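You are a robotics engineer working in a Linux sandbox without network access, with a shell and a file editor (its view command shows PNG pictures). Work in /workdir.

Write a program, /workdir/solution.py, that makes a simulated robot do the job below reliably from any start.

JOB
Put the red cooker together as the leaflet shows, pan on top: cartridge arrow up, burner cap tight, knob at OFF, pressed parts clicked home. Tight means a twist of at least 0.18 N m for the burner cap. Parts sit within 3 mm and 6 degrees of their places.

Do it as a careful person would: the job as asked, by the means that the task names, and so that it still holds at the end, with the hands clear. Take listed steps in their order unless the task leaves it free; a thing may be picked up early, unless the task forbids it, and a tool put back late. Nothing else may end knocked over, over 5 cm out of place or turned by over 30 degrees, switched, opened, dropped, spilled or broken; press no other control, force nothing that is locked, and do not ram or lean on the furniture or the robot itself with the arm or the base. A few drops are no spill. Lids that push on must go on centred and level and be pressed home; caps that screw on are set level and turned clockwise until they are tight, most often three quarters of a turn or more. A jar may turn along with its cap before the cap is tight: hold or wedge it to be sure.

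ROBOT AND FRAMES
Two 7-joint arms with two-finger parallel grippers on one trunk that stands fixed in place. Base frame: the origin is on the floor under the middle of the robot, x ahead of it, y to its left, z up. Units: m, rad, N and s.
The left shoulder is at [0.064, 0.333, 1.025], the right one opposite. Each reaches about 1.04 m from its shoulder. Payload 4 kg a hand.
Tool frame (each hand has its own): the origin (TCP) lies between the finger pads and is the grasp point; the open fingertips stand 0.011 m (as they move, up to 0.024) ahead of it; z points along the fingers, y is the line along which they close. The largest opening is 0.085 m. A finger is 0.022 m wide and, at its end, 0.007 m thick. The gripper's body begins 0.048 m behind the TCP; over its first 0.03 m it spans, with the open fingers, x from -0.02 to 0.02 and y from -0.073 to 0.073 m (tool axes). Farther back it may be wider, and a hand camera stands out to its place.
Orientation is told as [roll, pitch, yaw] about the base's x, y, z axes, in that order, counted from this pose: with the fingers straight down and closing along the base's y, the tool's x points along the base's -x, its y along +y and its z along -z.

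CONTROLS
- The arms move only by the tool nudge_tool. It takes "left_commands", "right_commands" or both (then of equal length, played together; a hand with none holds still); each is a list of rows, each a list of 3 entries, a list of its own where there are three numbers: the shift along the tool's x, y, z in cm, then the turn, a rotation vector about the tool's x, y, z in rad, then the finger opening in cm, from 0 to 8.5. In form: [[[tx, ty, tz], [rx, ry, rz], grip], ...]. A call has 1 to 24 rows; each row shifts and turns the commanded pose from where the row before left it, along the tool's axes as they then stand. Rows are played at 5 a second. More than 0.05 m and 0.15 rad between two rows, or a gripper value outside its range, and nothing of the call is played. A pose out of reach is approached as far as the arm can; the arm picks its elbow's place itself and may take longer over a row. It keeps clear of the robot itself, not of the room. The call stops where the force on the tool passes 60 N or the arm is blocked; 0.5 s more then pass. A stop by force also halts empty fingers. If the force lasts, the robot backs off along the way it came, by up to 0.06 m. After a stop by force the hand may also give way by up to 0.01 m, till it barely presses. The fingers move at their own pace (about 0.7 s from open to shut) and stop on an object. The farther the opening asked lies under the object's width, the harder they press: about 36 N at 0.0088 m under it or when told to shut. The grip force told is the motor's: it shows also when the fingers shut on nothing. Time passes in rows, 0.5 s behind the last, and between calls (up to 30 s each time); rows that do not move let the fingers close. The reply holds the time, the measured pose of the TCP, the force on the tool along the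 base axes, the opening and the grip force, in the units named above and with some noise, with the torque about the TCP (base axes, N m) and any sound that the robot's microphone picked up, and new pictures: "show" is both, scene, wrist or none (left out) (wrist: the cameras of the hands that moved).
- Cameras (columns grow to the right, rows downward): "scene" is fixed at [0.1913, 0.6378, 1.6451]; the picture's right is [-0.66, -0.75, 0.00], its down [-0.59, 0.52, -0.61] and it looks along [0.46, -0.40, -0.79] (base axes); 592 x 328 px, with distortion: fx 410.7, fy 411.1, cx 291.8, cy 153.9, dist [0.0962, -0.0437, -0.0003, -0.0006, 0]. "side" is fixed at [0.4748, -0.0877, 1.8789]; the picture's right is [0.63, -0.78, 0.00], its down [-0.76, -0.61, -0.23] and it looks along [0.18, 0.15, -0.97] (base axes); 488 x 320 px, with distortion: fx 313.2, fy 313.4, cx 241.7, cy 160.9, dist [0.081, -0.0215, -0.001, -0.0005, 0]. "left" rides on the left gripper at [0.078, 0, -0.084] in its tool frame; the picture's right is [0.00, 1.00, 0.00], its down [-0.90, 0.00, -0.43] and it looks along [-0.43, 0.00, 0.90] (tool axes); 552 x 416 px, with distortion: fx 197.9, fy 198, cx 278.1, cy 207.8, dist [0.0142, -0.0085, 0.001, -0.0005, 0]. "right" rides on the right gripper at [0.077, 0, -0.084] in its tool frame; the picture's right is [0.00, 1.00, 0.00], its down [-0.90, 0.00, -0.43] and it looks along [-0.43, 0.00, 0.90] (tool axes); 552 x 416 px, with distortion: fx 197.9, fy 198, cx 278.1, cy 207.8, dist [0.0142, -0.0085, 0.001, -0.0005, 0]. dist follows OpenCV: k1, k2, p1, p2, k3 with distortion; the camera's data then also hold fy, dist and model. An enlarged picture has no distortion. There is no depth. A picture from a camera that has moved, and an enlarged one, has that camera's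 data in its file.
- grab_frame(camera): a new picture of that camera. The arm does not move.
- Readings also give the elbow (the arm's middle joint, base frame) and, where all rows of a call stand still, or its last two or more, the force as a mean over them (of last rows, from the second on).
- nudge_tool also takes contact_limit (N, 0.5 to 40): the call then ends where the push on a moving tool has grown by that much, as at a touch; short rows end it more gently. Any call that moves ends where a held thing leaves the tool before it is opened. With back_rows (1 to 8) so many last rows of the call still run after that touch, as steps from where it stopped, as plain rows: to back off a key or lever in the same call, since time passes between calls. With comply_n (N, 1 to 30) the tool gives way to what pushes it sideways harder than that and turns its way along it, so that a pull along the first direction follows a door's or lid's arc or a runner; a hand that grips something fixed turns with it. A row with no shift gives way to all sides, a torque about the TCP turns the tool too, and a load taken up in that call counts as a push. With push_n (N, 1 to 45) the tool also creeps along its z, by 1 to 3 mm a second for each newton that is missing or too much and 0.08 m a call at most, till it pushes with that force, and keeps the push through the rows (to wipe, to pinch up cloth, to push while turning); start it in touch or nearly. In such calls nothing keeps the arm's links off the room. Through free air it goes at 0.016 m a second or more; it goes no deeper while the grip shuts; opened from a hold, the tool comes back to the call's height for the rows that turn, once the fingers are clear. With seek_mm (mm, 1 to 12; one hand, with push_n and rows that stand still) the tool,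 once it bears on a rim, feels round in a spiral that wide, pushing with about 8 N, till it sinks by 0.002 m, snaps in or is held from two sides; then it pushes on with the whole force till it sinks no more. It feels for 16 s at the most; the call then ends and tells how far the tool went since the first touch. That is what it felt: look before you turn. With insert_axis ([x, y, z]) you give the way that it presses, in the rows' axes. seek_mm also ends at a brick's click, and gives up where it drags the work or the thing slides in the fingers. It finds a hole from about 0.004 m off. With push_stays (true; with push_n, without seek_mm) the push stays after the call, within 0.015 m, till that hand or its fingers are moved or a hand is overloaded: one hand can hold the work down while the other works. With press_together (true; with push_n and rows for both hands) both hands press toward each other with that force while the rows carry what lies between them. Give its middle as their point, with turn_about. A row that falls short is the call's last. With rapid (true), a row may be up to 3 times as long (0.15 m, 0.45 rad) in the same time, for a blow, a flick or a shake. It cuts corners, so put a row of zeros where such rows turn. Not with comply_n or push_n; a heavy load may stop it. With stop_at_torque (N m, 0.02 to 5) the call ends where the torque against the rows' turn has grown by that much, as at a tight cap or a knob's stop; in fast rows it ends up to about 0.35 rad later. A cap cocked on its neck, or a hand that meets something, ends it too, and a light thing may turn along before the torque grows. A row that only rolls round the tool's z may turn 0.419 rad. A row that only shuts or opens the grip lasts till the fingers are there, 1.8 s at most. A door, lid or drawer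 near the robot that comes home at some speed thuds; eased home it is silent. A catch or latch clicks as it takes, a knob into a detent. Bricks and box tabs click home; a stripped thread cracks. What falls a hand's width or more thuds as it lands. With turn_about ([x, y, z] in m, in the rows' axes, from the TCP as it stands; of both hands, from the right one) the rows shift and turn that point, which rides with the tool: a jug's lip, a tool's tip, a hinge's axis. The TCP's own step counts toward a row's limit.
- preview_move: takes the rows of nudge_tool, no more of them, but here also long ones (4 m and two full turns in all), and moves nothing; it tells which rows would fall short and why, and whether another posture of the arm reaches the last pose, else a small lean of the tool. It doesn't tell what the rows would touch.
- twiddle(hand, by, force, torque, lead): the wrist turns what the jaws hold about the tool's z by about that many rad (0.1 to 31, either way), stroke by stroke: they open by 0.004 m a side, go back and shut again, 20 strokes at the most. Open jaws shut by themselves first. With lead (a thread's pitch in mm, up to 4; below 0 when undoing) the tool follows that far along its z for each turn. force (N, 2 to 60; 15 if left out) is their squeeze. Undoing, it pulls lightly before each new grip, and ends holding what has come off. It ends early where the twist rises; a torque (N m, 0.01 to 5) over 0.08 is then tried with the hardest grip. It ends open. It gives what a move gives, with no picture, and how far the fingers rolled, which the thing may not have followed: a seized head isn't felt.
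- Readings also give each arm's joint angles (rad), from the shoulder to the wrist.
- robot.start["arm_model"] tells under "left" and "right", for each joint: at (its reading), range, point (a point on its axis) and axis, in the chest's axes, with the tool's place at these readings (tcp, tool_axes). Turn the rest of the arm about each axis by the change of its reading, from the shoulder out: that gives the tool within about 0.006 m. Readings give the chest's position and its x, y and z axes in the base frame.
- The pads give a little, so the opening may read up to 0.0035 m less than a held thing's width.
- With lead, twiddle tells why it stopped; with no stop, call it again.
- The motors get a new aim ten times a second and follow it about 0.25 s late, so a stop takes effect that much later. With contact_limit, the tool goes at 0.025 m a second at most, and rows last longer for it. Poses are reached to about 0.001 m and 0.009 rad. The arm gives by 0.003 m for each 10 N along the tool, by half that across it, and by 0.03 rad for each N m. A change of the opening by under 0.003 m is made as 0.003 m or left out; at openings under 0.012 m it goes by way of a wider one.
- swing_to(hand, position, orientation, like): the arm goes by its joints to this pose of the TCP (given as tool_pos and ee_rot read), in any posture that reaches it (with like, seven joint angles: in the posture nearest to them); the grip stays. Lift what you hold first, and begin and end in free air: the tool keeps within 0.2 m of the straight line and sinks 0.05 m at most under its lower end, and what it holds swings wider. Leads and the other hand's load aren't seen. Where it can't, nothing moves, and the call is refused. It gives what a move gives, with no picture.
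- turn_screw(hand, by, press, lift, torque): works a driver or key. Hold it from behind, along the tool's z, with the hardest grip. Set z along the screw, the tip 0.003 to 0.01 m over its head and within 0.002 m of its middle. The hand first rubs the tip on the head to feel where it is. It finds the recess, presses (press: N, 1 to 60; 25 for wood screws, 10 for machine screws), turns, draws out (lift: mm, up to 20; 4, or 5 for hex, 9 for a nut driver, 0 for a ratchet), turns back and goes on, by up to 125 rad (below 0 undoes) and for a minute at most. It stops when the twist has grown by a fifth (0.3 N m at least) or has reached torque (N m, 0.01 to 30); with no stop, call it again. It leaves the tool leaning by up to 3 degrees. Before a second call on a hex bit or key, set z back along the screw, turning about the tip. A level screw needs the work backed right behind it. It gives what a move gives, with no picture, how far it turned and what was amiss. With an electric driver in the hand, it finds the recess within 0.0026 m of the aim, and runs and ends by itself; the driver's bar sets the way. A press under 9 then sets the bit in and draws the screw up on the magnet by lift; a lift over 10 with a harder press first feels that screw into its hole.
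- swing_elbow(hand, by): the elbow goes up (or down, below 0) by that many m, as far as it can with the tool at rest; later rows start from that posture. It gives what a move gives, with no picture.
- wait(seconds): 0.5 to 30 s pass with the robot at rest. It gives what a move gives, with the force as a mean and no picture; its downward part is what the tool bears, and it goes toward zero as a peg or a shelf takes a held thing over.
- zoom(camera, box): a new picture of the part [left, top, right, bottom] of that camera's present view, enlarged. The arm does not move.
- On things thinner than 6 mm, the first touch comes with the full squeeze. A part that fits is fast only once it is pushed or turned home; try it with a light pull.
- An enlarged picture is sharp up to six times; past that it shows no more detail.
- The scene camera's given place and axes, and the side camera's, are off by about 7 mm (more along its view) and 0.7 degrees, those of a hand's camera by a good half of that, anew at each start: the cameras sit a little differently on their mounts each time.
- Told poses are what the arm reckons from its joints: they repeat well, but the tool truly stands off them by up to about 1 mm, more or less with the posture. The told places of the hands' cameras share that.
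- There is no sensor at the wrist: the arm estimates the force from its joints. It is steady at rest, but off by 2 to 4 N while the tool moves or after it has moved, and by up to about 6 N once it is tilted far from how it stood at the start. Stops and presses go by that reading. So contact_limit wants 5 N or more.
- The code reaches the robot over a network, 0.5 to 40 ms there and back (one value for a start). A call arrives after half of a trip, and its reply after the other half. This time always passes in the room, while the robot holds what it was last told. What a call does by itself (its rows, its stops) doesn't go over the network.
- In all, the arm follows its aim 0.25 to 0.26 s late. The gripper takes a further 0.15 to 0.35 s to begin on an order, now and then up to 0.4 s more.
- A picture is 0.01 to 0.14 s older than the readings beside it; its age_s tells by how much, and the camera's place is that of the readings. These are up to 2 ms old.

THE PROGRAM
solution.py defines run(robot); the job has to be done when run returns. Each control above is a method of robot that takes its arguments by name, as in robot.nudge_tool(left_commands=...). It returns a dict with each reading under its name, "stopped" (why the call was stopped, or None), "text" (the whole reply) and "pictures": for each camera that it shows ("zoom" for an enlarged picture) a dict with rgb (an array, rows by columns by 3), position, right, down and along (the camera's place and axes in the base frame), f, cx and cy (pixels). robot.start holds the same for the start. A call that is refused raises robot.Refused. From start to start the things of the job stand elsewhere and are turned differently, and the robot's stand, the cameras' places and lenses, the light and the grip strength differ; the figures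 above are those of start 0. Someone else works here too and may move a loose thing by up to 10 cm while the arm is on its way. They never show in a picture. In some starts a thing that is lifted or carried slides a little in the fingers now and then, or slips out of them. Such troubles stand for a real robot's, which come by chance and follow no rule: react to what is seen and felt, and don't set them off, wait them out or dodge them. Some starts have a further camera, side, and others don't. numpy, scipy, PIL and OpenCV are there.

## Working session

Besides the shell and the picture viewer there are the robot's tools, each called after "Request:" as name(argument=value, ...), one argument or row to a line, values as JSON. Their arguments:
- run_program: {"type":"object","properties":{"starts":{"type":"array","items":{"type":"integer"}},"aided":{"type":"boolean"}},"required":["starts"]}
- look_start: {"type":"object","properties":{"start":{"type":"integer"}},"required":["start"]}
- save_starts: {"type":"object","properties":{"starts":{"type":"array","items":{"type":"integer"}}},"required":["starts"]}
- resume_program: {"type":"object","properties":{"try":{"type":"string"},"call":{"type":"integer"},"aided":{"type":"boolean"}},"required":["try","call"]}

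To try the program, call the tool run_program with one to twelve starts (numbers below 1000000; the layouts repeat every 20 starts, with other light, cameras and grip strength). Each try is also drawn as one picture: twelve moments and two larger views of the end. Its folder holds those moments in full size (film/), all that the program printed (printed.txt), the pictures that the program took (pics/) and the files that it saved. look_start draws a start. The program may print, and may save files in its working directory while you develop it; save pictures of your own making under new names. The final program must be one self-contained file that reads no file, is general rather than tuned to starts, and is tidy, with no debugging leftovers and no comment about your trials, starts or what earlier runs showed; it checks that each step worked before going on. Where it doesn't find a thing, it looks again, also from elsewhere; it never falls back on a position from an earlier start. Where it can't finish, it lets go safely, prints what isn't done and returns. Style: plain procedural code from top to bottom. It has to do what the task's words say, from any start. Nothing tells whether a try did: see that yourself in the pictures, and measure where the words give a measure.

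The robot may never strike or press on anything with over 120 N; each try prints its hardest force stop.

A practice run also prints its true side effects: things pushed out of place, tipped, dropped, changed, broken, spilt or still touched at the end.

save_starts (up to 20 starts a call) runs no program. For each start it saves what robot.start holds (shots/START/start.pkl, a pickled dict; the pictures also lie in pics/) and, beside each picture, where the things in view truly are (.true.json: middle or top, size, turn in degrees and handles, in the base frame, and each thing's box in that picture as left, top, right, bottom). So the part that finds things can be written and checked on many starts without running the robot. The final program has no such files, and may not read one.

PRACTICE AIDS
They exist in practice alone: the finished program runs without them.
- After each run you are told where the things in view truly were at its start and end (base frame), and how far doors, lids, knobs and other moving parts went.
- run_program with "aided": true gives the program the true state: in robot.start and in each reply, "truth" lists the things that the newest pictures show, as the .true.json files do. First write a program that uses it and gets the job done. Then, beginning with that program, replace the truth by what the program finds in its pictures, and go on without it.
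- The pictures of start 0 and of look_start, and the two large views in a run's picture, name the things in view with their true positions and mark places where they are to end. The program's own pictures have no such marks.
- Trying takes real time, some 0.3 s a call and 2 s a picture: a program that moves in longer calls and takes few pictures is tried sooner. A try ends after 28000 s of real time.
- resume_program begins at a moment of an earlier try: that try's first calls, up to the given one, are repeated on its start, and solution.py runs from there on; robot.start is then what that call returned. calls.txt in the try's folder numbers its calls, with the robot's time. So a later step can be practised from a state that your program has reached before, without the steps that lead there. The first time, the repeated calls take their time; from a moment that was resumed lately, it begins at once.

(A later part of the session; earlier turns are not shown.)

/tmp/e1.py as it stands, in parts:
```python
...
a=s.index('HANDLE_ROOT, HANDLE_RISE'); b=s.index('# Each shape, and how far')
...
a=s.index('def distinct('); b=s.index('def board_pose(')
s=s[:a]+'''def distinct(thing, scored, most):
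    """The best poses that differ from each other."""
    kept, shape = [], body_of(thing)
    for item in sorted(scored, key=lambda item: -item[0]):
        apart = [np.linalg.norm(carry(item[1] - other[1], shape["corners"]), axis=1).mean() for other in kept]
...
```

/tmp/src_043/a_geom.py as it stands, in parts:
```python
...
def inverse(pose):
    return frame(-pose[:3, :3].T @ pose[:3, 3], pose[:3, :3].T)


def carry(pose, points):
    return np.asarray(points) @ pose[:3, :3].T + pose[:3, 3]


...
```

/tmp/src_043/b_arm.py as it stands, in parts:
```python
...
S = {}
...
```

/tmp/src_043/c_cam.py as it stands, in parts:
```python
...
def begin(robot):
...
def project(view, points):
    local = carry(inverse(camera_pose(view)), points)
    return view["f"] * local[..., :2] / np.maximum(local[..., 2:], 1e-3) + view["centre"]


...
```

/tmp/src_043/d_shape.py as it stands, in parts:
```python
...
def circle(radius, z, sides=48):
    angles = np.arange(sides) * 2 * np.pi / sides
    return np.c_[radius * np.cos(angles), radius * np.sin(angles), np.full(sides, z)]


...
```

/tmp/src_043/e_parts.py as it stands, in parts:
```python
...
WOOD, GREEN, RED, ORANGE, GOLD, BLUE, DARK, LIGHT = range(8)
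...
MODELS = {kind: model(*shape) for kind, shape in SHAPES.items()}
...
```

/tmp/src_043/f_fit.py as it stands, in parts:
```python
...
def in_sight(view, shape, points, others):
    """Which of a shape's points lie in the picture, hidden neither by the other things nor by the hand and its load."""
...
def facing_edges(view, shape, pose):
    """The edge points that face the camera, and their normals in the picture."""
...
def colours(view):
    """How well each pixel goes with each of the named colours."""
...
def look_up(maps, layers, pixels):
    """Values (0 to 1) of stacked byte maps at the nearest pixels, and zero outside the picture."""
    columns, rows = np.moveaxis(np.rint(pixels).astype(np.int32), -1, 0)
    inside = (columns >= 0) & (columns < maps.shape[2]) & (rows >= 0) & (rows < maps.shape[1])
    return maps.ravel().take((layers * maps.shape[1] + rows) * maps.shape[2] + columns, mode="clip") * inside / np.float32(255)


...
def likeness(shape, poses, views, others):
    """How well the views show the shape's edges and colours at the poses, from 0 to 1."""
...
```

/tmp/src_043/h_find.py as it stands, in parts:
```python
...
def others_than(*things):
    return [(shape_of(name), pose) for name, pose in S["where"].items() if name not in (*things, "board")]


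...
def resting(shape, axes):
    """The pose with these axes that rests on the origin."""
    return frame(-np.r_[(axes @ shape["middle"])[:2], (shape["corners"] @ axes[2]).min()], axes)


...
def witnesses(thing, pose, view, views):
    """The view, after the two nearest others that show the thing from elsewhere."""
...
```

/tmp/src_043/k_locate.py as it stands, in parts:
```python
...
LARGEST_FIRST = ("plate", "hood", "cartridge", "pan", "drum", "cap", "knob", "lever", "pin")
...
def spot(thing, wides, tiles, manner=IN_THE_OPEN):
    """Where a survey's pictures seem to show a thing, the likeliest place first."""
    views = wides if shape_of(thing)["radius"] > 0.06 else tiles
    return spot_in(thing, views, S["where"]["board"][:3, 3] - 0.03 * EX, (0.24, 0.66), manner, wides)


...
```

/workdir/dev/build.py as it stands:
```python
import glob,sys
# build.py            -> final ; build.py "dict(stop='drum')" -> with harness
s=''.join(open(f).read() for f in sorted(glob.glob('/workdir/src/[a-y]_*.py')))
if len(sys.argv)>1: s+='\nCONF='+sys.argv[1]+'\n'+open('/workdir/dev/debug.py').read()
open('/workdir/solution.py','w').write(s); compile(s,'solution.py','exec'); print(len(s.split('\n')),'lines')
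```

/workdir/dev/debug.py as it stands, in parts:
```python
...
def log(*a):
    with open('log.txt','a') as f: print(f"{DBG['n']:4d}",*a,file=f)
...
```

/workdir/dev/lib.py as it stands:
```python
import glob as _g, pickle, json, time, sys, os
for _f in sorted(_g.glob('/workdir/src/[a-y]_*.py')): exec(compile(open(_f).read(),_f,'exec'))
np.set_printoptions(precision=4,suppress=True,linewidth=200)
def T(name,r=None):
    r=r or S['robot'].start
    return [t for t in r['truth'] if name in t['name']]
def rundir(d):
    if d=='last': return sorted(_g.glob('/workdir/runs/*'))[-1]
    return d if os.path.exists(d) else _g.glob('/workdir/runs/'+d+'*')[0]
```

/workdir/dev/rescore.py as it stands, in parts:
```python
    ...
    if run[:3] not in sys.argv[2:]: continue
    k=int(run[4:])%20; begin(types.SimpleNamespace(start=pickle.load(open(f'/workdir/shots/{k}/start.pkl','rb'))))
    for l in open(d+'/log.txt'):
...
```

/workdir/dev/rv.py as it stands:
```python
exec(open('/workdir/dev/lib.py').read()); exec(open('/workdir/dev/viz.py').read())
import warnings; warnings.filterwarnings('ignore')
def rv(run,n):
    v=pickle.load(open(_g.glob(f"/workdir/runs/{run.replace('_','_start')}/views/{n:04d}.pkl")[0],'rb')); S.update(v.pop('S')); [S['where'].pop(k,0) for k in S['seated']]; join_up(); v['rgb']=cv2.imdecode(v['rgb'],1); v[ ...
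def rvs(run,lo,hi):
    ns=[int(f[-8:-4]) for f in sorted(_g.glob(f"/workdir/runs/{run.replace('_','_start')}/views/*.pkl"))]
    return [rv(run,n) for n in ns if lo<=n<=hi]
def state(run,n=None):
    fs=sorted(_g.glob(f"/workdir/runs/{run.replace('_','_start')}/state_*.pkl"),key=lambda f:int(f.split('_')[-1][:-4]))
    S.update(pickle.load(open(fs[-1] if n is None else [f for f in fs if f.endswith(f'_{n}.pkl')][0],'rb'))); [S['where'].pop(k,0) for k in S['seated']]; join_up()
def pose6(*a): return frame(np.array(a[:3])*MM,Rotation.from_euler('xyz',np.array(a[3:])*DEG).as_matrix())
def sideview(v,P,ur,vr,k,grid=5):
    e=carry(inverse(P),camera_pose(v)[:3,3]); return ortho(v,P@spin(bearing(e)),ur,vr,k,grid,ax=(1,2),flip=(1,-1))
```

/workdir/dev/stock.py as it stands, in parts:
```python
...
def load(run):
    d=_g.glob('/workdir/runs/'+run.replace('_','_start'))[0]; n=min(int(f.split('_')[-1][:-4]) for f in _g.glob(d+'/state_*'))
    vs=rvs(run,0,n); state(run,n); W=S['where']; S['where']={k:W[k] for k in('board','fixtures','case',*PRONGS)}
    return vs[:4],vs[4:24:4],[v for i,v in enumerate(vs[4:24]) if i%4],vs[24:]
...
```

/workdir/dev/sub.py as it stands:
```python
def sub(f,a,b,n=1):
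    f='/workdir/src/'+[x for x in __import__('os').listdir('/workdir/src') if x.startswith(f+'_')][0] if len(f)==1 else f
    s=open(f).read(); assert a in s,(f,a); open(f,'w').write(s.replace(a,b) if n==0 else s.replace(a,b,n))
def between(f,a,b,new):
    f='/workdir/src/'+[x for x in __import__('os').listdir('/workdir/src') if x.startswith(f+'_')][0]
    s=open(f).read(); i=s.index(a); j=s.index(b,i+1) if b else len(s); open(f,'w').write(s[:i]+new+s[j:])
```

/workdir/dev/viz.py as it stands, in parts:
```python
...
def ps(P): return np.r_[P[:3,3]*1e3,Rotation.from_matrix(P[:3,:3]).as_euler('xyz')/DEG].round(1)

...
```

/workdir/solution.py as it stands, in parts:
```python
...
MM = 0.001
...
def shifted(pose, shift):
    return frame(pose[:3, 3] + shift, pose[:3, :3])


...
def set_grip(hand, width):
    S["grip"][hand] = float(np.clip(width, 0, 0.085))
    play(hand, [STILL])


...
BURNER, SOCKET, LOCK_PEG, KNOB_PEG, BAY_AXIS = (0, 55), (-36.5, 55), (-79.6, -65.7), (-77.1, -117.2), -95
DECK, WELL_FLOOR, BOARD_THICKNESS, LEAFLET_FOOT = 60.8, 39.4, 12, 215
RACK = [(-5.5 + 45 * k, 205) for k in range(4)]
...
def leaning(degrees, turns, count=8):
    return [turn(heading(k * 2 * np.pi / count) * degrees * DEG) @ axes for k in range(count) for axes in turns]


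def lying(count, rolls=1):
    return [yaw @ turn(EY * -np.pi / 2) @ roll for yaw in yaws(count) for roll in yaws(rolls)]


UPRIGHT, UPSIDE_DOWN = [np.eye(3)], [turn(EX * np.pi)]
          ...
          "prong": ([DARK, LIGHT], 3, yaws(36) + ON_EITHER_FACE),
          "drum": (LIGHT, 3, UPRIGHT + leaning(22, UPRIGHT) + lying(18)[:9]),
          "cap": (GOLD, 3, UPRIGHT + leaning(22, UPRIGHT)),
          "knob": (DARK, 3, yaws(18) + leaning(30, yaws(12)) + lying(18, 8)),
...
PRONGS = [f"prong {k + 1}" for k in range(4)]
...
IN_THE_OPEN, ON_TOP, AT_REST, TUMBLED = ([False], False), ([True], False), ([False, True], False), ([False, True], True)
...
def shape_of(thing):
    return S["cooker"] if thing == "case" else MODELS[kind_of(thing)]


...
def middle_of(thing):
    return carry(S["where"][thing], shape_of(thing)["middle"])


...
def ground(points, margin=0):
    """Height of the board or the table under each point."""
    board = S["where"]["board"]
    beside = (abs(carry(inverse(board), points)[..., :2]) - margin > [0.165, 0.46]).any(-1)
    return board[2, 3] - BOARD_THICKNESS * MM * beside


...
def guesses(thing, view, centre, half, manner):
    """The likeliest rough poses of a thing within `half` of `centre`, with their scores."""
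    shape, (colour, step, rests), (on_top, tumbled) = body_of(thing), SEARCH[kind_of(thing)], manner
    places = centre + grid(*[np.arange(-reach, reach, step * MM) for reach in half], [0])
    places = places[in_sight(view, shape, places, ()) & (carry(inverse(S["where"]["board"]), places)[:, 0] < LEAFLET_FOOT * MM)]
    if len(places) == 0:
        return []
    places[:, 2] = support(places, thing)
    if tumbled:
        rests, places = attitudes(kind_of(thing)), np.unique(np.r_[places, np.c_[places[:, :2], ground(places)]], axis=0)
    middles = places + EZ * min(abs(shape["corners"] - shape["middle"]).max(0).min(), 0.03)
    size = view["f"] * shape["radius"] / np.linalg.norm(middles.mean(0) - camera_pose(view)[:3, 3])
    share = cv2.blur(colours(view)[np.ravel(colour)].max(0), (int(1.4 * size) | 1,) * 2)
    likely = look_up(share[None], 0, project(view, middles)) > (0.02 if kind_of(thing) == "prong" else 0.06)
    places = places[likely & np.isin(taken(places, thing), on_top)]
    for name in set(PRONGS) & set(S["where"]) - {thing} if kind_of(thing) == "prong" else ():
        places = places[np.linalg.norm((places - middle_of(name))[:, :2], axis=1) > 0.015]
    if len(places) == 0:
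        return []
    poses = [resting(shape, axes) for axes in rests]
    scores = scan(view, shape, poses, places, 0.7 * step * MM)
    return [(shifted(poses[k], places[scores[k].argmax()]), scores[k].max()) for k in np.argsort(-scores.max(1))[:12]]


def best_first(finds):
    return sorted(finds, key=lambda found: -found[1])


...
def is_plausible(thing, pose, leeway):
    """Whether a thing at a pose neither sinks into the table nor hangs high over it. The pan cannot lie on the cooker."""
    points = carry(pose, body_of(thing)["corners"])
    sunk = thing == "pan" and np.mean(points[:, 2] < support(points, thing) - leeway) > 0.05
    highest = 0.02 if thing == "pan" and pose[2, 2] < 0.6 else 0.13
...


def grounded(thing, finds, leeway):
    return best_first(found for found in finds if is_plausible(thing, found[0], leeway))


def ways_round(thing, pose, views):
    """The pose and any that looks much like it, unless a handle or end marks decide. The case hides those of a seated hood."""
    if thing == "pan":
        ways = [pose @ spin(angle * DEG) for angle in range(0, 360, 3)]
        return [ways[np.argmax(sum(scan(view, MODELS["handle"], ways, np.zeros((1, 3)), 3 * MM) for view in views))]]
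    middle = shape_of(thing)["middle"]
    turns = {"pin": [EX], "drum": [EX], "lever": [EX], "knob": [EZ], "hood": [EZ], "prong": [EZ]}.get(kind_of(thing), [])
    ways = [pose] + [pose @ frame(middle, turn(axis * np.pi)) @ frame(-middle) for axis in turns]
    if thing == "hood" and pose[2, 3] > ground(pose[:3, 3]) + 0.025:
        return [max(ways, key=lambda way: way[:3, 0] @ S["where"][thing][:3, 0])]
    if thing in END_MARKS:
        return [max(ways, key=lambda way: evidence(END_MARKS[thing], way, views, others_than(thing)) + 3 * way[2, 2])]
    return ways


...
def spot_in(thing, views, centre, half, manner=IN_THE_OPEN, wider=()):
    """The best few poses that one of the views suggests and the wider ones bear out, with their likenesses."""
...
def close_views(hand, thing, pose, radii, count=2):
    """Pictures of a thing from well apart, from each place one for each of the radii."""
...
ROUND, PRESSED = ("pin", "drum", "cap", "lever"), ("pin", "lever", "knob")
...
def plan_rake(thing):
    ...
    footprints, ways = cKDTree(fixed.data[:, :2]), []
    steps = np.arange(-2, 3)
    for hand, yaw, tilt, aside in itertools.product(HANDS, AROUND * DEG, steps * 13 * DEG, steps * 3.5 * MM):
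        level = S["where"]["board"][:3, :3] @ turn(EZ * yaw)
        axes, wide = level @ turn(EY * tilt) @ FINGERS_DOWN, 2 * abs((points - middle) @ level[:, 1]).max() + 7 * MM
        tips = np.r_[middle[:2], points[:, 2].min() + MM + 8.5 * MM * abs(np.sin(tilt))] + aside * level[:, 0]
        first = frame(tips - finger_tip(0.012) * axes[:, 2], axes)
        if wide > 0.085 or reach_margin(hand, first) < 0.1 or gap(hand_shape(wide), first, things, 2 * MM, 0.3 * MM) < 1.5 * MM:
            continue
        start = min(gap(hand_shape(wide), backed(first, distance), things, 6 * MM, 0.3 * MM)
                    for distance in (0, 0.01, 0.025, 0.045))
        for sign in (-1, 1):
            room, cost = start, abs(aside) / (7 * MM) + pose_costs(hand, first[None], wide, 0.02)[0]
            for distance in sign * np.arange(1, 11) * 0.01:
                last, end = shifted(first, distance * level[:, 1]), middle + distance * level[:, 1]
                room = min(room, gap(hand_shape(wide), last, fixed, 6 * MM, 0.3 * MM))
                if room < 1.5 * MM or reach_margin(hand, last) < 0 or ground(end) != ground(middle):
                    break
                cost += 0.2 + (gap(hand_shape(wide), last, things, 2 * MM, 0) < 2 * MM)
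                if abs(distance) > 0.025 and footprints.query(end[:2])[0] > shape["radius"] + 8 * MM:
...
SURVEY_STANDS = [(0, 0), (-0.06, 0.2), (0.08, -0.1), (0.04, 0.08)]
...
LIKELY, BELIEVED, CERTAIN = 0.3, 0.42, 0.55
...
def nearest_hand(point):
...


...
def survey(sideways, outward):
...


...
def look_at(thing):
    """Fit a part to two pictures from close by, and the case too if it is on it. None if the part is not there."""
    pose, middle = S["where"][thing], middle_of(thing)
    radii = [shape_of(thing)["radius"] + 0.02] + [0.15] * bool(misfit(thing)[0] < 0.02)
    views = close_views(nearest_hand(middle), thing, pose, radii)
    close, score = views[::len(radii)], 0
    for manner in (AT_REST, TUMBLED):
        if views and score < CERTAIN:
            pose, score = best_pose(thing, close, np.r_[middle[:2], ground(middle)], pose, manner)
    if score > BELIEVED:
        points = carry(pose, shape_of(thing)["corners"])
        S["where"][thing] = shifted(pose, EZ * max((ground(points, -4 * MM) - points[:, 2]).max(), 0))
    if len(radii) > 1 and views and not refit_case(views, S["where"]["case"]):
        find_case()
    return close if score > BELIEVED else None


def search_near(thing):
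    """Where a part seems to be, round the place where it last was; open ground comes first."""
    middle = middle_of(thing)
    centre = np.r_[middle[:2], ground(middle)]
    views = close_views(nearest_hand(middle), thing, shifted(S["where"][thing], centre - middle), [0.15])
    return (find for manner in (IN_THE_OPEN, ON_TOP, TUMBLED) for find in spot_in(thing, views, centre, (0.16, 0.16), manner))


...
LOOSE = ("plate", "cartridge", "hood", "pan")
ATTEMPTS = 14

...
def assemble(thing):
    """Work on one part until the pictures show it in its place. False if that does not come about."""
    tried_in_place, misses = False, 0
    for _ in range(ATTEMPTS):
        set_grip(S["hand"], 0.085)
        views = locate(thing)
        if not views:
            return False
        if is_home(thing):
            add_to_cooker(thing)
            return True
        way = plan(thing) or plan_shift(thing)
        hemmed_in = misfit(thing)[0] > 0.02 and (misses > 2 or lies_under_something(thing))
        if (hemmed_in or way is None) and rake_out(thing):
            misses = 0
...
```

```bash
cd /workdir; ls runs | tail -4; cut -c1-150 runs/045_start369/log.txt; grep -n "def _run\|_run *=" dev/*.py | head; for f in runs/03[13]_*/log.txt; do echo $(basename $(dirname $f) | cut -c1-3,10-) $(grep -m9 " spot \(plate\|hood\|cartridge\|pan\|drum\|cap\|knob\|lever\|pin\) " $f | sed -E 's/^ *[0-9]+ spot ([a-z]+) .*\[([0-9.]*)[^]]*\] ([0-9.]+) .*/\1 \3\/\2/'); done
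```

```text
043_start369
043_start370
043_start371
045_start369
  38 spot case 678.2 124.7 751.9 -0.2 -0.2 0.7 [0.51, 0.4, 0.29] 0.72 5s
  45 mount left case 677.2 124.7 751.8 0.0 -0.0 0.7
  45 trueup left True 0.81 0.71 0.76
  52 mount right case 677.1 125.2 752.6 -0.0 0.0 0.7
  52 trueup right True 0.80 0.82 0.76
  52 spot plate 733.4 490.4 750.2 0.2 -0.1 90.6 [0.62, 0.25, 0.2] 0.63 2s
  52 spot hood 755.4 -113.9 752.0 0.3 0.1 -179.4 [0.71, 0.23, 0.22] 0.76 2s
  52 spot cartridge 594.0 -66.9 786.2 -50.3 -88.9 141.2 [0.54, 0.52, 0.52] 0.6 1s
  52 spot pan 817.3 -294.3 752.1 0.1 0.1 -157.5 [0.16, 0.15] 0.66 6s
  52 spot drum 554.3 595.2 748.3 -19.4 -1.0 -4.5 [0.45, 0.38, 0.37] 0.5 3s
  52 spot cap 511.0 457.2 752.1 -1.5 0.4 -0.1 [0.38, 0.33] 0.75 1s
  52 spot knob 581.1 391.7 752.1 0.4 -0.1 -42.7 [0.5, 0.45, 0.41] 0.64 10s
  52 spot lever 552.2 327.0 759.3 -24.3 -89.6 -92.8 [0.55, 0.5, 0.46] 0.58 3s
  52 spot pin 702.1 352.6 757.0 43.0 -89.1 10.2 [0.57, 0.48, 0.43] 0.65 5s
  52 ===== stock call 52 t=73 real 101
  52 END real 101 cpu 42 mem 288
dev/debug.py:88:_run=run
031301 plate 0.64/0.32 hood 0.73/0.7 cartridge 0.69/0.61 pan 0.68/0.29 drum 0.85/0.46 cap 0.75/0.09 knob 0.63/0.51 lever 0.53/0.47 pin 0.83/0.77
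031302 plate 0.79/0.79 hood 0.8/0.75 cartridge 0.68/0.59 pan 0.65/0.28 drum 0.84/0.62 cap 0.76/0.61 knob 0.61/0.48 lever 0.63/0.56 pin 0.76/0.56
031304 plate 0.62/0.24 hood 0.78/0.74 cartridge 0.69/0.61 pan 0.57/0.26 drum 0.88/0.44 cap 0.81/0.06 knob 0.73/0.5 lever 0.54/0.54 pin 0.69/0.64
031305 plate 0.68/0.68 hood 0.73/0.69 cartridge 0.69/0.61 pan 0.58/0.32 drum 0.81/0.61 cap 0.8/0.0 knob 0.63/0.43 lever 0.53/0.51 pin 0.67/0.66
031308 plate 0.66/0.66 hood 0.81/0.75 cartridge 0.68/0.6 pan 0.67/0.29 drum 0.83/0.37 cap 0.77/ knob 0.61/0.48 lever 0.63/0.53 pin 0.74/0.69
031310 plate 0.79/0.32 hood 0.82/0.77 cartridge 0.73/0.66 pan 0.61/0.28 drum 0.86/0.39 cap 0.79/0.59 knob 0.64/0.42 lever 0.56/0.5 pin 0.7/0.63
031313 plate 0.84/0.84 hood 0.74/0.69 cartridge 0.61/0.55 pan 0.45/0.32 drum 0.84/0.6 cap 0.79/0.61 knob 0.63/0.42 lever 0.51/0.48 pin 0.74/0.67
031314 plate 0.84/0.34 hood 0.81/0.76 cartridge 0.72/0.64 pan 0.64/0.34 drum 0.86/0.54 cap 0.77/0.09 knob 0.72/0.55 lever 0.65/0.62 pin 0.76/0.74
033300 plate 0.48/0.31 hood 0.7/0.63 cartridge 0.66/0.58 pan 0.58/0.22 drum 0.58/0.36 cap 0.73/ knob 0.55/0.44 lever 0.61/0.59 pin 0.72/0.68
033312 plate 0.84/0.84 hood 0.79/0.75 cartridge 0.71/0.64 pan 0.68/ drum 0.83/0.52 cap 0.77/0.49 knob 0.57/0.43 lever 0.44/0.36 pin 0.75/0.74
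033316 plate 0.77/0.27 hood 0.79/0.73 cartridge 0.62/0.53 pan 0.59/0.25 drum 0.67/0.41 cap 0.75/0.07 knob 0.59/0.44 lever 0.56/0.55 pin 0.71/0.62
033317 plate 0.68/0.29 hood 0.71/0.67 cartridge 0.62/0.52 pan 0.52/0.22 drum 0.81/0.3 cap 0.72/0.08 knob 0.66/0.46 lever 0.48/0.44 pin 0.69/0.61
033321 plate 0.82/0.32 hood 0.73/0.7 cartridge 0.53/0.46 pan 0.6/0.28 drum 0.82/0.44 cap 0.7/0.07 knob 0.61/0.52 lever 0.51/0.46 pin 0.79/0.78
033323 plate 0.84/0.33 hood 0.77/0.73 cartridge 0.67/0.6 pan 0.51/0.29 drum 0.84/0.39 cap 0.8/0.08 knob 0.68/0.41 lever 0.66/0.59 pin 0.68/0.66
033327 plate 0.51/0.14 hood 0.64/0.59 cartridge 0.58/0.46 pan 0.5/0.18 drum 0.79/0.34 cap 0.71/0.09 knob 0.54/0.52 lever 0.46/0.44 pin 0.6/0.52
033331 plate 0.62/0.62 hood 0.79/0.71 cartridge 0.68/0.59 pan 0.59/0.19 drum 0.67/0.53 cap 0.73/0.15 knob 0.59/0.45 lever 0.56/0.52 pin 0.75/0.63
```

```bash
cd /workdir; sed -n '/^def facing_spots/,/^def look_up/p;/^def edge_hits/,/^def fit/p;/^def scan/,/^def grid/p' src/f_fit.py; sed -n '/^def spot_normals/,/^def cloud/p' src/d_shape.py
```

```text
def facing_spots(view, shape, pose):
    spots = carry(pose, shape["spots"])
    keep = ~hidden(spots, camera_pose(view)[:3, 3], shape, pose)
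    if "facing" in shape:
        keep &= (shape["facing"] @ pose[2, :3] > 0.7) & (not view["loads"])
    return spots[keep], shape["colours"][keep]


def sample(image, pixels):
    flat = np.asarray(pixels, np.float32).reshape(len(pixels), -1, 2)
    values = cv2.remap(image, flat, None, cv2.INTER_LINEAR, borderMode=cv2.BORDER_REPLICATE)
    return values.reshape(*np.shape(pixels)[:-1], -1)


def shades(view):
    if "shades" not in view:
        view["shades"] = np.log(cv2.GaussianBlur(view["rgb"].astype(np.float32), (0, 0), 0.8) + 25)
    return view["shades"]


def tints(rgb):
    red, green, blue = np.moveaxis(np.log(cv2.blur(rgb.astype(np.float32), (3, 3)) + 12), 2, 0)
    return red - green, blue - green


def ramp(values, none, full):
    return np.clip((values - none) / (full - none), 0, 1)


def as_bytes(maps):
    return (255 * np.array(maps)).astype(np.uint8)


def colours(view):
    """How well each pixel goes with each of the named colours."""
    if "colours" not in view:
        red, blue = (tint - cast for tint, cast in zip(tints(view["rgb"]), S["cast"][view["hand"]]))
        level, strength = view["rgb"].mean(2), np.hypot(red, blue)
        green = ramp(red, -0.04, -0.11) * ramp(blue, 0.08, 0)
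        view["colours"] = as_bytes([
            ramp(blue, -0.16, -0.24) * ramp(blue, -0.62, -0.5) * ramp(red, 0.03, 0.1) * ramp(red, 0.48, 0.38), green,
            ramp(red + blue, 0.15, 0.35) * ramp(red, 0.15, 0.3), ramp(red, 0.33, 0.43) * ramp(blue, -0.35, -0.5),
            ramp(red + blue, -0.22, -0.38) * ramp(blue, -0.35, -0.5) * ramp(red, 0.56, 0.48), ramp(blue - red, 0.25, 0.45),
            ramp(level, 105, 70) * ramp(strength, 0.4, 0.25) * (1 - green * ramp(level, 40, 60)),
            ramp(level, 70, 105) * ramp(strength, 0.27, 0.17) * (1 - green)])
    return view["colours"]


def look_up(maps, layers, pixels):
def edge_hits(measure):
    """How clearly (0 to 1) a picture edge lies on each model edge."""
    blur = np.hypot(1.2 * measure["pixel"], 0.35 * MM)[:, None]
    return (measure["strengths"] * np.exp(-0.5 * (measure["offsets"] / blur) ** 2)).max(1)


def evidence(shape, pose, views, others):
    """Above zero if the views show the shape's edges, below zero if they ought to and do not."""
    measures = [measure_edges(view, shape, pose, others, 1.5 * MM) for view in views]
    return sum((edge_hits(measure) - 0.35).sum() for measure in measures if measure)


def likeness(shape, poses, views, others):
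    """How well the views show the shape's edges and colours at the poses, from 0 to 1."""
    hits, count, paint = 0, 5, {}
    for view, pose in zip(views, poses):
        measure = measure_edges(view, shape, pose, others, 1.5 * MM)
        if measure:
            weights = 1 - 0.85 * (unit(measure["ways"]) @ view.get("fixed along", np.zeros(3))) ** 2
            hits += weights @ edge_hits(measure)
            count += weights.sum() + min(0.1 * measure["unseen"], 10) * weights.mean()
        spots, names = facing_spots(view, shape, pose)
        keep = in_sight(view, shape, spots, others)
        for name, value in zip(names[keep], look_up(colours(view), names[keep], project(view, spots[keep]))):
            paint.setdefault(name, []).append(value)
    shares = [(np.sum(values) + 0.7) / (len(values) + 1) for values in paint.values()]
    return float(hits / count * (0.5 + 0.5 * np.mean(shares or [0.7])))


def fit(shape, pose, views, slack, others=(), reaches=(6, 3, 1.5), axes=np.eye(3), anchor=None, pivot=None):
def scan(view, shape, poses, shifts, tolerance):
    """A rough likeness for each of the poses moved by each of the shifts."""
    back, mean = inverse(camera_pose(view)), shifts.mean(0)
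    moved = ((shifts - mean) @ back[:3, :3].T).astype(np.float32)[:, None]
    distance = carry(back @ shifted(poses[0], mean), shape["middle"])[2]
    edges, scores = edge_maps(view, tolerance * view["f"] / max(distance, 0.05)), []

    def values(maps, layers, points, most):
        thin = slice(None, None, len(points) // most + 1)
        local = carry(back, points[thin]).astype(np.float32) + moved
        pixels = np.float32(view["f"]) * local[..., :2] / np.maximum(local[..., 2:], 0.01) + np.float32(view["centre"])
        return look_up(maps, layers[thin], pixels).sum(1) / max(local.shape[1], 1)

    for pose in poses:
        points, normals = facing_edges(view, shape, shifted(pose, mean))
        spots, names = facing_spots(view, shape, shifted(pose, mean))
        paint = [values(colours(view), names[names == name], spots[names == name], 24) for name in set(names)]
        directions = np.rint(np.arctan2(normals[:, 1], normals[:, 0]) * 8 / np.pi).astype(int) % 8
        scores.append(values(edges, directions, points, 70) * (0.3 + 0.7 * np.mean(paint or [0.7], axis=0)))
    return np.array(scores)


def grid(*steps):
def spot_normals(shape):
    depths = shape["spots"] @ shape["planes"][:, :3].T + shape["planes"][:, 3]
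    nearest = np.maximum.reduceat(depths, shape["first"], axis=1).min(1, keepdims=True)
    return shape["planes"][abs(depths - nearest).argmin(1), :3]


def cloud(shape):
```

```bash
cd /workdir; cat > /tmp/d1.py <<'E'
exec(open('/workdir/dev/rv.py').read())
import types
begin(types.SimpleNamespace(start=pickle.load(open('/workdir/shots/369/start.pkl','rb'))))
vs=rvs('045_369',0,38); state('045_369'); vs=[v for v in vs if v['call']>8][-20:]
wides=vs[::4]; tiles=[v for k,v in enumerate(vs) if k%4]
for t in ('drum','cap','knob','lever','pin'): S['where'].pop(t)
F=spot('drum',wides,tiles); B=S['where']['board']
for p,s in F: print(ps(p),round(s,2),(carry(inverse(B),p[:3,3])*1e3).round())
ims=[]
for p,s in F[:4]:
    m=carry(p,MODELS['drum']['middle']); v=min([t for t in tiles if in_sight(t,MODELS['drum'],m[None],())[0]],key=lambda t:np.linalg.norm(project(t,m)-[276,208]))
    for w in witnesses('drum',p,v,wides):
        print('  ',w['call'],round(likeness(MODELS['drum'],[p],[w],others_than('drum')),2),end='')
    print()
    c=project(v,m); k=3; M=np.array([[k,0,180-k*c[0]],[0,k,180-k*c[1]]]); im=cv2.warpAffine(v['rgb'],M,(360,360),flags=cv2.INTER_CUBIC)
    pts,_=facing_edges(v,MODELS['drum'],p)
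    for q in project(v,pts)*k+M[:,2]: cv2.circle(im,tuple(int(x) for x in q),1,(255,0,255),-1)
    ims.append(im)
from PIL import Image
Image.fromarray(np.hstack(ims)).save('/tmp/a.png')
E
python3 /tmp/d1.py
```

```text
[554.2 595.2 748.3 -19.5  -0.9  -4.6] 0.49 [-117.  466.   -4.]
[575.4  17.8 792.6  -3.5 -87.6   4. ] 0.45 [-103. -111.   40.]
[ 699.4  326.5  776.7  114.4  -78.2 -116.2] 0.39 [ 25. 196.  24.]
[882.7 304.9 767.7 -77.6 -88.1 167.1] 0.38 [208. 172.  15.]
   30 0.39   36 0.55
   19 0.22   30 0.51   26 0.59
   35 0.41   25 0.32   32 0.33
   25 0.19   35 0.29   33 0.57
```

View /tmp/a.png

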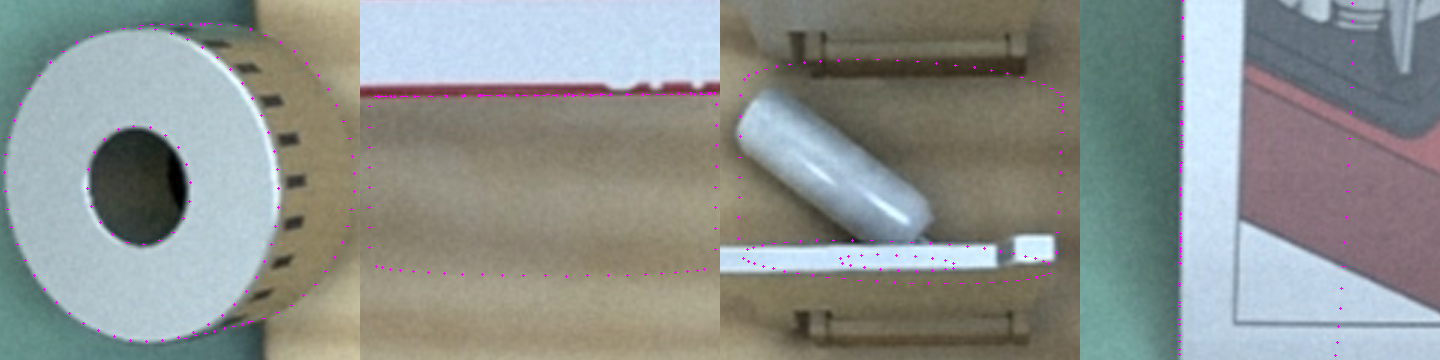

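```bash
cd /workdir; python3 - <<'E'
import re,glob,numpy as np,collections
R=collections.defaultdict(list)
for f in glob.glob('runs/03[0134]_*/log.txt'):
    last=None
    for l in open(f):
        m=re.match(r'\s*(\d+) best (\w+)( \d)? .*\|case (\S+) (\S+) (\S+) .* (\S+) \d+s',l)
        if m: last=(m[2],float(m[7]))
        if last and (' took ' in l and 'True' in l): R[last[0],'took'].append(last[1]); last=None
        if last and ('home?' in l and 'True' in l): R[last[0],'home'].append(last[1]); last=None
for k in sorted(R): a=np.array(R[k]); print(k,len(a),np.sort(a)[:4],'median %.2f'%np.median(a),'under .55:',(a<.55).sum())
E
sed -n '/^def in_sight/,/^def facing_edges/p' src/f_fit.py; grep -n "look_at\|locate\|search_near" dev/debug.py | cut -c1-200
```

```text
('cap', 'home') 24 [0.62 0.63 0.64 0.67] median 0.70 under .55: 0
('cap', 'took') 27 [0.59 0.62 0.62 0.63] median 0.67 under .55: 0
('cartridge', 'home') 24 [0.65 0.67 0.68 0.69] median 0.76 under .55: 0
('cartridge', 'took') 24 [0.65 0.67 0.68 0.68] median 0.76 under .55: 0
('drum', 'home') 24 [0.76 0.77 0.78 0.78] median 0.82 under .55: 0
('drum', 'took') 26 [0.62 0.67 0.67 0.68] median 0.71 under .55: 0
('hood', 'home') 24 [0.66 0.66 0.67 0.68] median 0.73 under .55: 0
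('hood', 'took') 43 [0.64 0.65 0.66 0.66] median 0.77 under .55: 0
('knob', 'home') 24 [0.53 0.55 0.55 0.56] median 0.61 under .55: 1
('knob', 'took') 30 [0.49 0.49 0.49 0.51] median 0.56 under .55: 14
('lever', 'home') 24 [0.46 0.5  0.51 0.52] median 0.55 under .55: 10
('lever', 'took') 55 [0.45 0.47 0.47 0.47] median 0.53 under .55: 33
('pan', 'home') 24 [0.51 0.52 0.53 0.55] median 0.64 under .55: 3
('pan', 'took') 28 [0.57 0.61 0.61 0.62] median 0.65 under .55: 0
('pin', 'home') 24 [0.55 0.56 0.57 0.58] median 0.63 under .55: 0
('pin', 'took') 41 [0.48 0.48 0.5  0.53] median 0.68 under .55: 4
('plate', 'home') 24 [0.6  0.62 0.64 0.64] median 0.68 under .55: 0
('plate', 'took') 25 [0.54 0.57 0.59 0.64] median 0.70 under .55: 1
('prong', 'home') 96 [0.74 0.74 0.76 0.76] median 0.81 under .55: 0
('prong', 'took') 108 [0.46 0.5  0.52 0.54] median 0.71 under .55: 4
def in_sight(view, shape, points, others):
    """Which of a shape's points lie in the picture, hidden neither by the other things nor by the hand and its load."""
    pixels, camera = project(view, points), camera_pose(view)
    keep = ((pixels > 4) & (pixels < np.array(view["rgb"].shape[1::-1]) - 5)).all(1)
    keep &= (points - camera[:3, 3]) @ camera[:3, 2] > 0.02
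    for other in [*others] + [near for near in (hand_in(view), *view["loads"]) if near[0] is not shape]:
        keep[keep] = ~hidden(points[keep], camera[:3, 3], *other)
    return keep


def facing_edges(view, shape, pose):
```

```bash
cd /workdir; cat > /tmp/t1.py <<'E'
# table outline in the board's frame, from the surveys' wide pictures
exec(open('/workdir/dev/rv.py').read())
import types
for d in sorted(_g.glob('/workdir/runs/03[13]_*')):
    run=d.split('/')[-1].replace('start',''); k=int(run[4:])%20
    begin(types.SimpleNamespace(start=pickle.load(open(f'/workdir/shots/{k}/start.pkl','rb'))))
    vs=rvs(run,7,38)[:20]; state(run); B=S['where']['board']; o=[]
    for axis,fixed,rng in ((0,np.arange(-.3,.31,.05),np.arange(-.17,-.4,-.002)),(1,np.arange(-.15,.16,.03),np.arange(-.47,-.8,-.002)),(1,np.arange(-.15,.16,.03),np.arange(.47,.8,.002))):
        g=[]
        for r in rng:
            P=np.zeros((len(fixed),3)); P[:,axis]=r; P[:,1-axis]=fixed; P[:,2]=-.012; P=carry(B,P)
            g.append(np.max([look_up(colours(v),GREEN,project(v,P)) for v in vs[::4]],axis=0).mean())
        g=np.array(g); o.append(round(1e3*rng[np.flatnonzero(g>.5)[-1]]) if (g>.5).any() else None)
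    print(run[4:],o,end=' | ')
E
timeout 500 python3 /tmp/t1.py
```

```text
301 [-202, -596, 596] | 302 [-212, -608, 588] | 304 [-200, -632, 562] | 305 [-204, -596, 600] | 308 [-202, -598, 598] | 310 [-200, -588, 608] | 313 [-194, -594, 600] | 314 [-204, -598, 598] | 300 [-208, -586, 610] | 312 [-212, -608, 588] | 316 [-206, -586, 606] | 317 [-214, -610, 586] | 321 [-204, -598, 598] | 323 [-202, -596, 598] | 327 [-208, -614, 584] | 331 [-200, -596, 600] | 
```

```bash
cd /workdir; python3 - <<'E'
exec(open('/workdir/dev/sub.py').read())
sub('h','UPRIGHT + leaning(22, UPRIGHT) + lying(18)[:9]),\n          "cap"','UPRIGHT + leaning(22, UPRIGHT)), "cap"')
sub('e','DECK, WELL_FLOOR, BOARD_THICKNESS, LEAFLET_FOOT = 60.8, 39.4, 12, 215','DECK, WELL_FLOOR, BOARD_THICKNESS, TABLE_EDGE, LEAFLET_FOOT = 60.8, 39.4, 12, -222, 215')
sub('h','''    places = places[in_sight(view, shape, places, ()) & (carry(inverse(S["where"]["board"]), places)[:, 0] < LEAFLET_FOOT * MM)]
''','''    back = carry(inverse(S["where"]["board"]), places)[:, 0] / MM
    places = places[in_sight(view, shape, places, ()) & (back > TABLE_EDGE) & (back < LEAFLET_FOOT)]
''')
between('h','def grounded','def ways_round','''def is_another(thing, pose):
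    """Whether what shows at a pose is one of the other prongs."""
    known = {**S["where"], **{name: S["where"]["case"] @ offset for name, offset in S["seated"].items()}}
    return thing in PRONGS and any(np.linalg.norm(carry(pose - known[name], shape_of(thing)["middle"])) < 8 * MM
                                   for name in set(PRONGS) & set(known) - {thing})


def grounded(thing, finds, leeway):
    return best_first(found for found in finds if is_plausible(thing, found[0], leeway) and not is_another(thing, found[0]))


''')
sub('k','and the case too if it is on it. None if the part is not there."""','and the case too if it is on it. Returns them and the likeness."""')
sub('k','    return close if score > BELIEVED else None\n','    return close, score\n')
between('k','def search_near',None,'''def leads(thing):
    """Where a part may be, with likenesses: where it last was, near there, or anywhere. Open ground comes first."""
    if thing in S["where"]:
        last, middle = S["where"][thing], middle_of(thing)
        yield last, 1
        centre = np.r_[middle[:2], ground(middle)]
        views = close_views(nearest_hand(middle), thing, shifted(last, centre - middle), [0.15])
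        for manner in (IN_THE_OPEN, ON_TOP, TUMBLED):
            yield from spot_in(thing, views, centre, (0.16, 0.16), manner)
    for stand in SURVEY_STANDS[::-1]:
        S["where"].pop(thing, None)
        pictures = survey(*stand)
        for manner in (IN_THE_OPEN, ON_TOP, TUMBLED):
            yield from spot(thing, *pictures, manner)


def locate(thing, in_doubt=False):
    """Find a part and return the close pictures of it, or None.

    A part in doubt, or a large one that has strayed, is sought until a find is certain; failing that, the best one counts.
    """
    looked, large = [], thing not in (*PRESSED, *PRONGS)
    for pose in (pose for pose, score in leads(thing) if score > LIKELY):
        S["where"][thing] = pose
        views, score = look_at(thing)
        if score > (CERTAIN if in_doubt or (large and looked) else BELIEVED):
            return views
        looked.append((S["where"][thing], score))
    S["where"].pop(thing, None)
    S["where"].update({thing: pose for pose, score in best_first(looked)[:1] if score > BELIEVED})
    return look_at(thing)[0] if thing in S["where"] else None
''')
sub('y','ATTEMPTS = 14','ATTEMPTS = 18')
sub('y','''    tried_in_place, misses = False, 0
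    for _ in range(ATTEMPTS):
        set_grip(S["hand"], 0.085)
        views = locate(thing)
''','''    tried_in_place, misses, last_held = False, 0, 0
    for attempt in range(1, ATTEMPTS + 1):
        set_grip(S["hand"], 0.085)
        views = locate(thing, in_doubt=attempt - last_held in (5, 11))
''')
sub('y','''            continue
        if tried_in_place:
            right_in_place''','''            continue
        last_held = attempt
        if tried_in_place:
            right_in_place''')
E
python3 dev/build.py; awk 'length>130' solution.py; cat > /tmp/d2.py <<'E'
exec(open('/workdir/dev/rv.py').read())
import types
for d in sorted(_g.glob('/workdir/runs/03[13]_*'))+['/workdir/runs/045_start369']:
    run=d.split('/')[-1].replace('start',''); k=int(run[4:])%20
    begin(types.SimpleNamespace(start=pickle.load(open(f'/workdir/shots/{k}/start.pkl','rb'))))
    vs=[v for v in rvs(run,0,40) if v['call']>8][:20]; S['held']={}
    n=min(int(f.split('_')[-1][:-4]) for f in _g.glob(d+'/state_*.pkl')); state(run,n); old=S['where']['drum']
    for t in ('drum','cap','knob','lever','pin'): S['where'].pop(t,0)
    F=spot('drum',vs[::4],[v for i,v in enumerate(vs) if i%4])
    print(run[4:],'%.0fmm'%(1e3*np.linalg.norm(carry(F[0][0]-old,MODELS['drum']['middle']))),[round(s,2) for p,s in F],end=' | ',flush=True)
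E
timeout 550 python3 /tmp/d2.py
```

```text
1968 lines
301 3mm [0.86, 0.71, 0.25] | 302 1mm [0.89, 0.44, 0.34, 0.13] | 304 2mm [0.87, 0.27, 0.2, 0.18] | 305 3mm [0.83, 0.27] | 308 2mm [0.85, 0.35, 0.18] | 310 4mm [0.86, 0.64, 0.31, 0.27] | 313 2mm [0.84, 0.32, 0.31, 0.1] | 314 1mm [0.85, 0.25, 0.25, 0.0] | 300 4mm [0.68, 0.58, 0.27, 0.17] | 312 1mm [0.83, 0.27, 0.27, 0.24] | 316 4mm [0.68, 0.61, 0.35, 0.17] | 317 0mm [0.81, 0.22, 0.21] | 321 1mm [0.82, 0.2, 0.18] | 323 2mm [0.88, 0.32, 0.29] | 327 1mm [0.77, 0.34, 0.26] | 331 2mm [0.76, 0.74, 0.66, 0.38] | 369 462mm [0.31, 0.29, 0.27, 0.26] | 
```

```bash
cd /workdir; python3 /tmp/d1.py | grep "^\["; python3 - <<'E'
exec(open('/workdir/dev/rv.py').read())
import types
begin(types.SimpleNamespace(start=pickle.load(open('/workdir/shots/369/start.pkl','rb'))))
print([v['call'] for v in rvs('045_369',0,40)]); print([v['call'] for v in rvs('033_331',0,40)])
E
```

```text
[554.2 595.2 748.3 -19.5  -0.9  -4.6] 0.49 [-117.  466.   -4.]
[555.1 598.7 744.4  -8.3   0.   13.3] 0.4 [-116.  470.   -8.]
[553.  608.3 736.4   9.1  -1.3  18.5] 0.37 [-118.  480.  -16.]
[552.3 606.8 743.6   0.5   3.7  -4.1] 0.34 [-119.  478.   -9.]
[9, 10, 11, 12, 14, 15, 16, 17, 19, 20, 21, 22, 25, 26, 27, 28, 30, 31, 32, 33, 35, 36, 37, 38, 40]
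[3, 4, 5, 6, 8, 9, 10, 11, 13, 14, 15, 16, 19, 20, 21, 22, 24, 25, 26, 27, 29, 30, 31, 32, 34, 36, 39]
```

```bash
cd /workdir; python3 - <<'E'
s=open('/tmp/d2.py').read()
s=s.replace("vs=[v for v in rvs(run,0,40) if v['call']>8][:20]","vs=rvs(run,0,40)[4:24]")
a=s.index("old=S['where']['drum']")
s=s[:a]+'''old={t:S['where'].pop(t) for t in LARGEST_FIRST}; o=[]
    for t in LARGEST_FIRST:
        F=spot(t,vs[::4],[v for i,v in enumerate(vs) if i%4]); S['where'][t]=old[t]; m=MODELS[t]['middle']
        far=[np.linalg.norm(carry(p-old[t],m)) for p,s in F]
        rival=max([s for (p,s),x in zip(F,far) if x>0.03],default=0)
        if far[0]>0.008 or F[0][1]-rival<0.12 or t=='drum': o.append('%s %.0fmm %.2f/%.2f'%(t,far[0]*1e3,F[0][1],rival))
    print(run[4:],'; '.join(o),flush=True)
'''
s=s.replace("+['/workdir/runs/045_start369']:","[int(sys.argv[1])::2]+['/workdir/runs/045_start369'][:int(sys.argv[1])]:")
open('/tmp/d2.py','w').write(s)
E
export OMP_NUM_THREADS=1 OPENBLAS_NUM_THREADS=1; (timeout 560 python3 /tmp/d2.py 0 > /tmp/o0 2>&1 &) ; timeout 560 python3 /tmp/d2.py 1 > /tmp/o1 2>&1; sleep 5; cat /tmp/o0 /tmp/o1 | cut -c1-200
```

```text
301 cartridge 0mm 0.67/0.57; drum 0mm 0.85/0.30
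304 cartridge 0mm 0.67/0.57; drum 0mm 0.88/0.19
308 cartridge 0mm 0.66/0.57; drum 0mm 0.83/0.22
313 cartridge 0mm 0.59/0.51; drum 0mm 0.84/0.27
300 cartridge 0mm 0.64/0.55; drum 0mm 0.57/0.17
316 cartridge 0mm 0.60/0.51; drum 0mm 0.66/0.21
321 cartridge 0mm 0.51/0.44; drum 0mm 0.82/0.20
327 cartridge 0mm 0.55/0.44; drum 0mm 0.79/0.27
302 cartridge 0mm 0.66/0.57; drum 0mm 0.84/0.28
305 cartridge 0mm 0.66/0.57; drum 0mm 0.80/0.22
310 cartridge 0mm 0.71/0.60; drum 0mm 0.85/0.34; pin 0mm 0.70/0.59
314 cartridge 0mm 0.69/0.58; drum 0mm 0.86/0.22
312 cartridge 0mm 0.69/0.60; drum 0mm 0.83/0.27
317 drum 0mm 0.81/0.27
323 cartridge 0mm 0.64/0.54; drum 0mm 0.84/0.33
331 cartridge 0mm 0.65/0.56; drum 0mm 0.67/0.27
369 cartridge 0mm 0.60/0.51; drum 0mm 0.49/0.00
```

```bash
cd /workdir; cp -r src /tmp/src_046; ls runs/045_start369/*.pkl; python3 - <<'E'
exec(open('/workdir/dev/rv.py').read())
s=pickle.load(open('/workdir/runs/045_start369/state_52.pkl','rb'))
print([ps(s['where'][p]).round().tolist() for p in PRONGS])
s['where']['drum']=shifted(resting(MODELS['drum'],lying(4)[1]),np.array([0.825,0.338,0.752]))
pickle.dump(s,open('/workdir/dev/state_369.pkl','wb'))
E
python3 dev/build.py "dict(state='/workdir/dev/state_369.pkl',skip=['pin'],stop='drum')"; tail -2 runs/045_start369/calls.txt
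```

```text
runs/045_start369/state_52.pkl
[[669.0, 335.0, 753.0, -0.0, -0.0, -89.0], [714.0, 336.0, 753.0, -0.0, -0.0, -89.0], [759.0, 336.0, 753.0, -0.0, -0.0, -89.0], [804.0, 337.0, 753.0, -0.0, -0.0, -89.0]]
2105 lines
51 72.8 s nudge_tool
52 72.8 s zoom
```

Request:
resume_program(
  try="045_start369",
  call=52,
)

```text
start 369: the program ran to its end; ended at 73 s after 0 calls; force stops 0; side effects: none; picture: runs/046_start369/film.png
truly, at the start (base frame, m): red cooker case middle [0.677, 0.125, 0.794], turned -89.0 degrees; burner drum middle [0.554, 0.6, 0.761], turned 3.0 degrees; square drip plate middle [0.733, 0.491, 0.759], turned -89.0 degrees; pan prong middle [0.804, 0.338, 0.777], turned -89.0 degrees; pan prong middle [0.759, 0.337, 0.777], turned -89.0 degrees; pan prong middle [0.714, 0.336, 0.777], turned -89.0 degrees; pan prong middle [0.669, 0.336, 0.777], turned -89.0 degrees; short orange cartridge middle [0.595, -0.134, 0.786], turned -179.0 degrees; cartridge hood middle [0.755, -0.114, 0.783], turned 91.0 degrees; little custard pan middle [0.766, -0.315, 0.801], turned -158.0 degrees; spark pin middle [0.69, 0.337, 0.758], turned 151.0 degrees; burner cap middle [0.511, 0.458, 0.76], turned -105.0 degrees; pointer knob middle [0.581, 0.392, 0.766], turned 47.0 degrees; lever grip middle [0.558, 0.338, 0.761], turned 71.0 degrees; cooker board middle [0.677, 0.13, 0.763], turned -89.0 degrees
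truly, at the end (base frame, m): red cooker case middle [0.677, 0.125, 0.794], turned -89.0 degrees; burner drum middle [0.554, 0.6, 0.761], turned 3.0 degrees; square drip plate middle [0.733, 0.491, 0.759], turned -89.0 degrees; pan prong middle [0.804, 0.338, 0.777], turned -89.0 degrees; pan prong middle [0.759, 0.337, 0.777], turned -89.0 degrees; pan prong middle [0.714, 0.336, 0.777], turned -89.0 degrees; pan prong middle [0.669, 0.336, 0.777], turned -89.0 degrees; short orange cartridge middle [0.595, -0.134, 0.786], turned -179.0 degrees; cartridge hood middle [0.755, -0.114, 0.783], turned 91.0 degrees; little custard pan middle [0.766, -0.315, 0.801], turned -158.0 degrees; spark pin middle [0.69, 0.337, 0.758], turned 151.0 degrees; burner cap middle [0.511, 0.458, 0.76], turned -105.0 degrees; pointer knob middle [0.581, 0.392, 0.766], turned 47.0 degrees; lever grip middle [0.558, 0.338, 0.761], turned 71.0 degrees; cooker board middle [0.677, 0.13, 0.763], turned -89.0 degrees; cooker leaflet middle [0.964, 0.095, 0.873], turned -90.0 degrees
[]
```

```bash
cd /workdir; cat runs/046_start369/log.txt | cut -c1-200; sed -n '66,92p' dev/debug.py | cut -c1-240
```

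```text
 369 END real 46 cpu 0 mem 89
    pickle.dump({k:v for k,v in S.items() if k not in('robot','read','cooker')},open(f"state_{DBG['n']}.pkl",'wb'))
    log('=====',name,'call',DBG['n'],'t=%.0f real %.0f'%(S['read']['t'],time.time()-DBG['t0']))
_assemble=assemble
def assemble(th):
    if th in S['seated']: return True
    if th==CONF.get('stop'): raise SystemExit
    if th in CONF.get('skip',()): return True
    if th in CONF.get('once',()): CONF['left']=1
    r=_assemble(th); CONF.pop('left',0); checkpoint(f'{th} {r}'); DBG.setdefault('res',[]).append(th+('' if r else ' FAILED'))
    return r or CONF.get('go_on',False)
_plan=plan
def plan(th):
    if CONF.get('left')==0: return None
    return _plan(th)
def _tried(r,dt,*a):
    if 'left' in CONF: CONF['left']-=1
wrapped('put_on_seat',_tried)
_stock=take_stock
def take_stock():
    if 'state' in CONF:
        st=pickle.load(open(CONF['state'],'rb')); S.update(st); [S['where'].pop(k,0) for k in S['seated']]; join_up(); DBG['n']=int(CONF['state'].split('_')[-1][:-4]); return True
    r=_stock(); checkpoint('stock'); return r
_run=run
def run(robot):
    try: _run(Counted(robot))
    except SystemExit: pass
    except Exception: log(traceback.format_exc()); print(traceback.format_exc()[-400:])
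```

```bash
cd /workdir; mv dev/state_369.pkl dev/state_52.pkl; python3 dev/build.py "dict(state='/workdir/dev/state_52.pkl',skip=['pin'],stop='cap')"
```

```text
2105 lines
```

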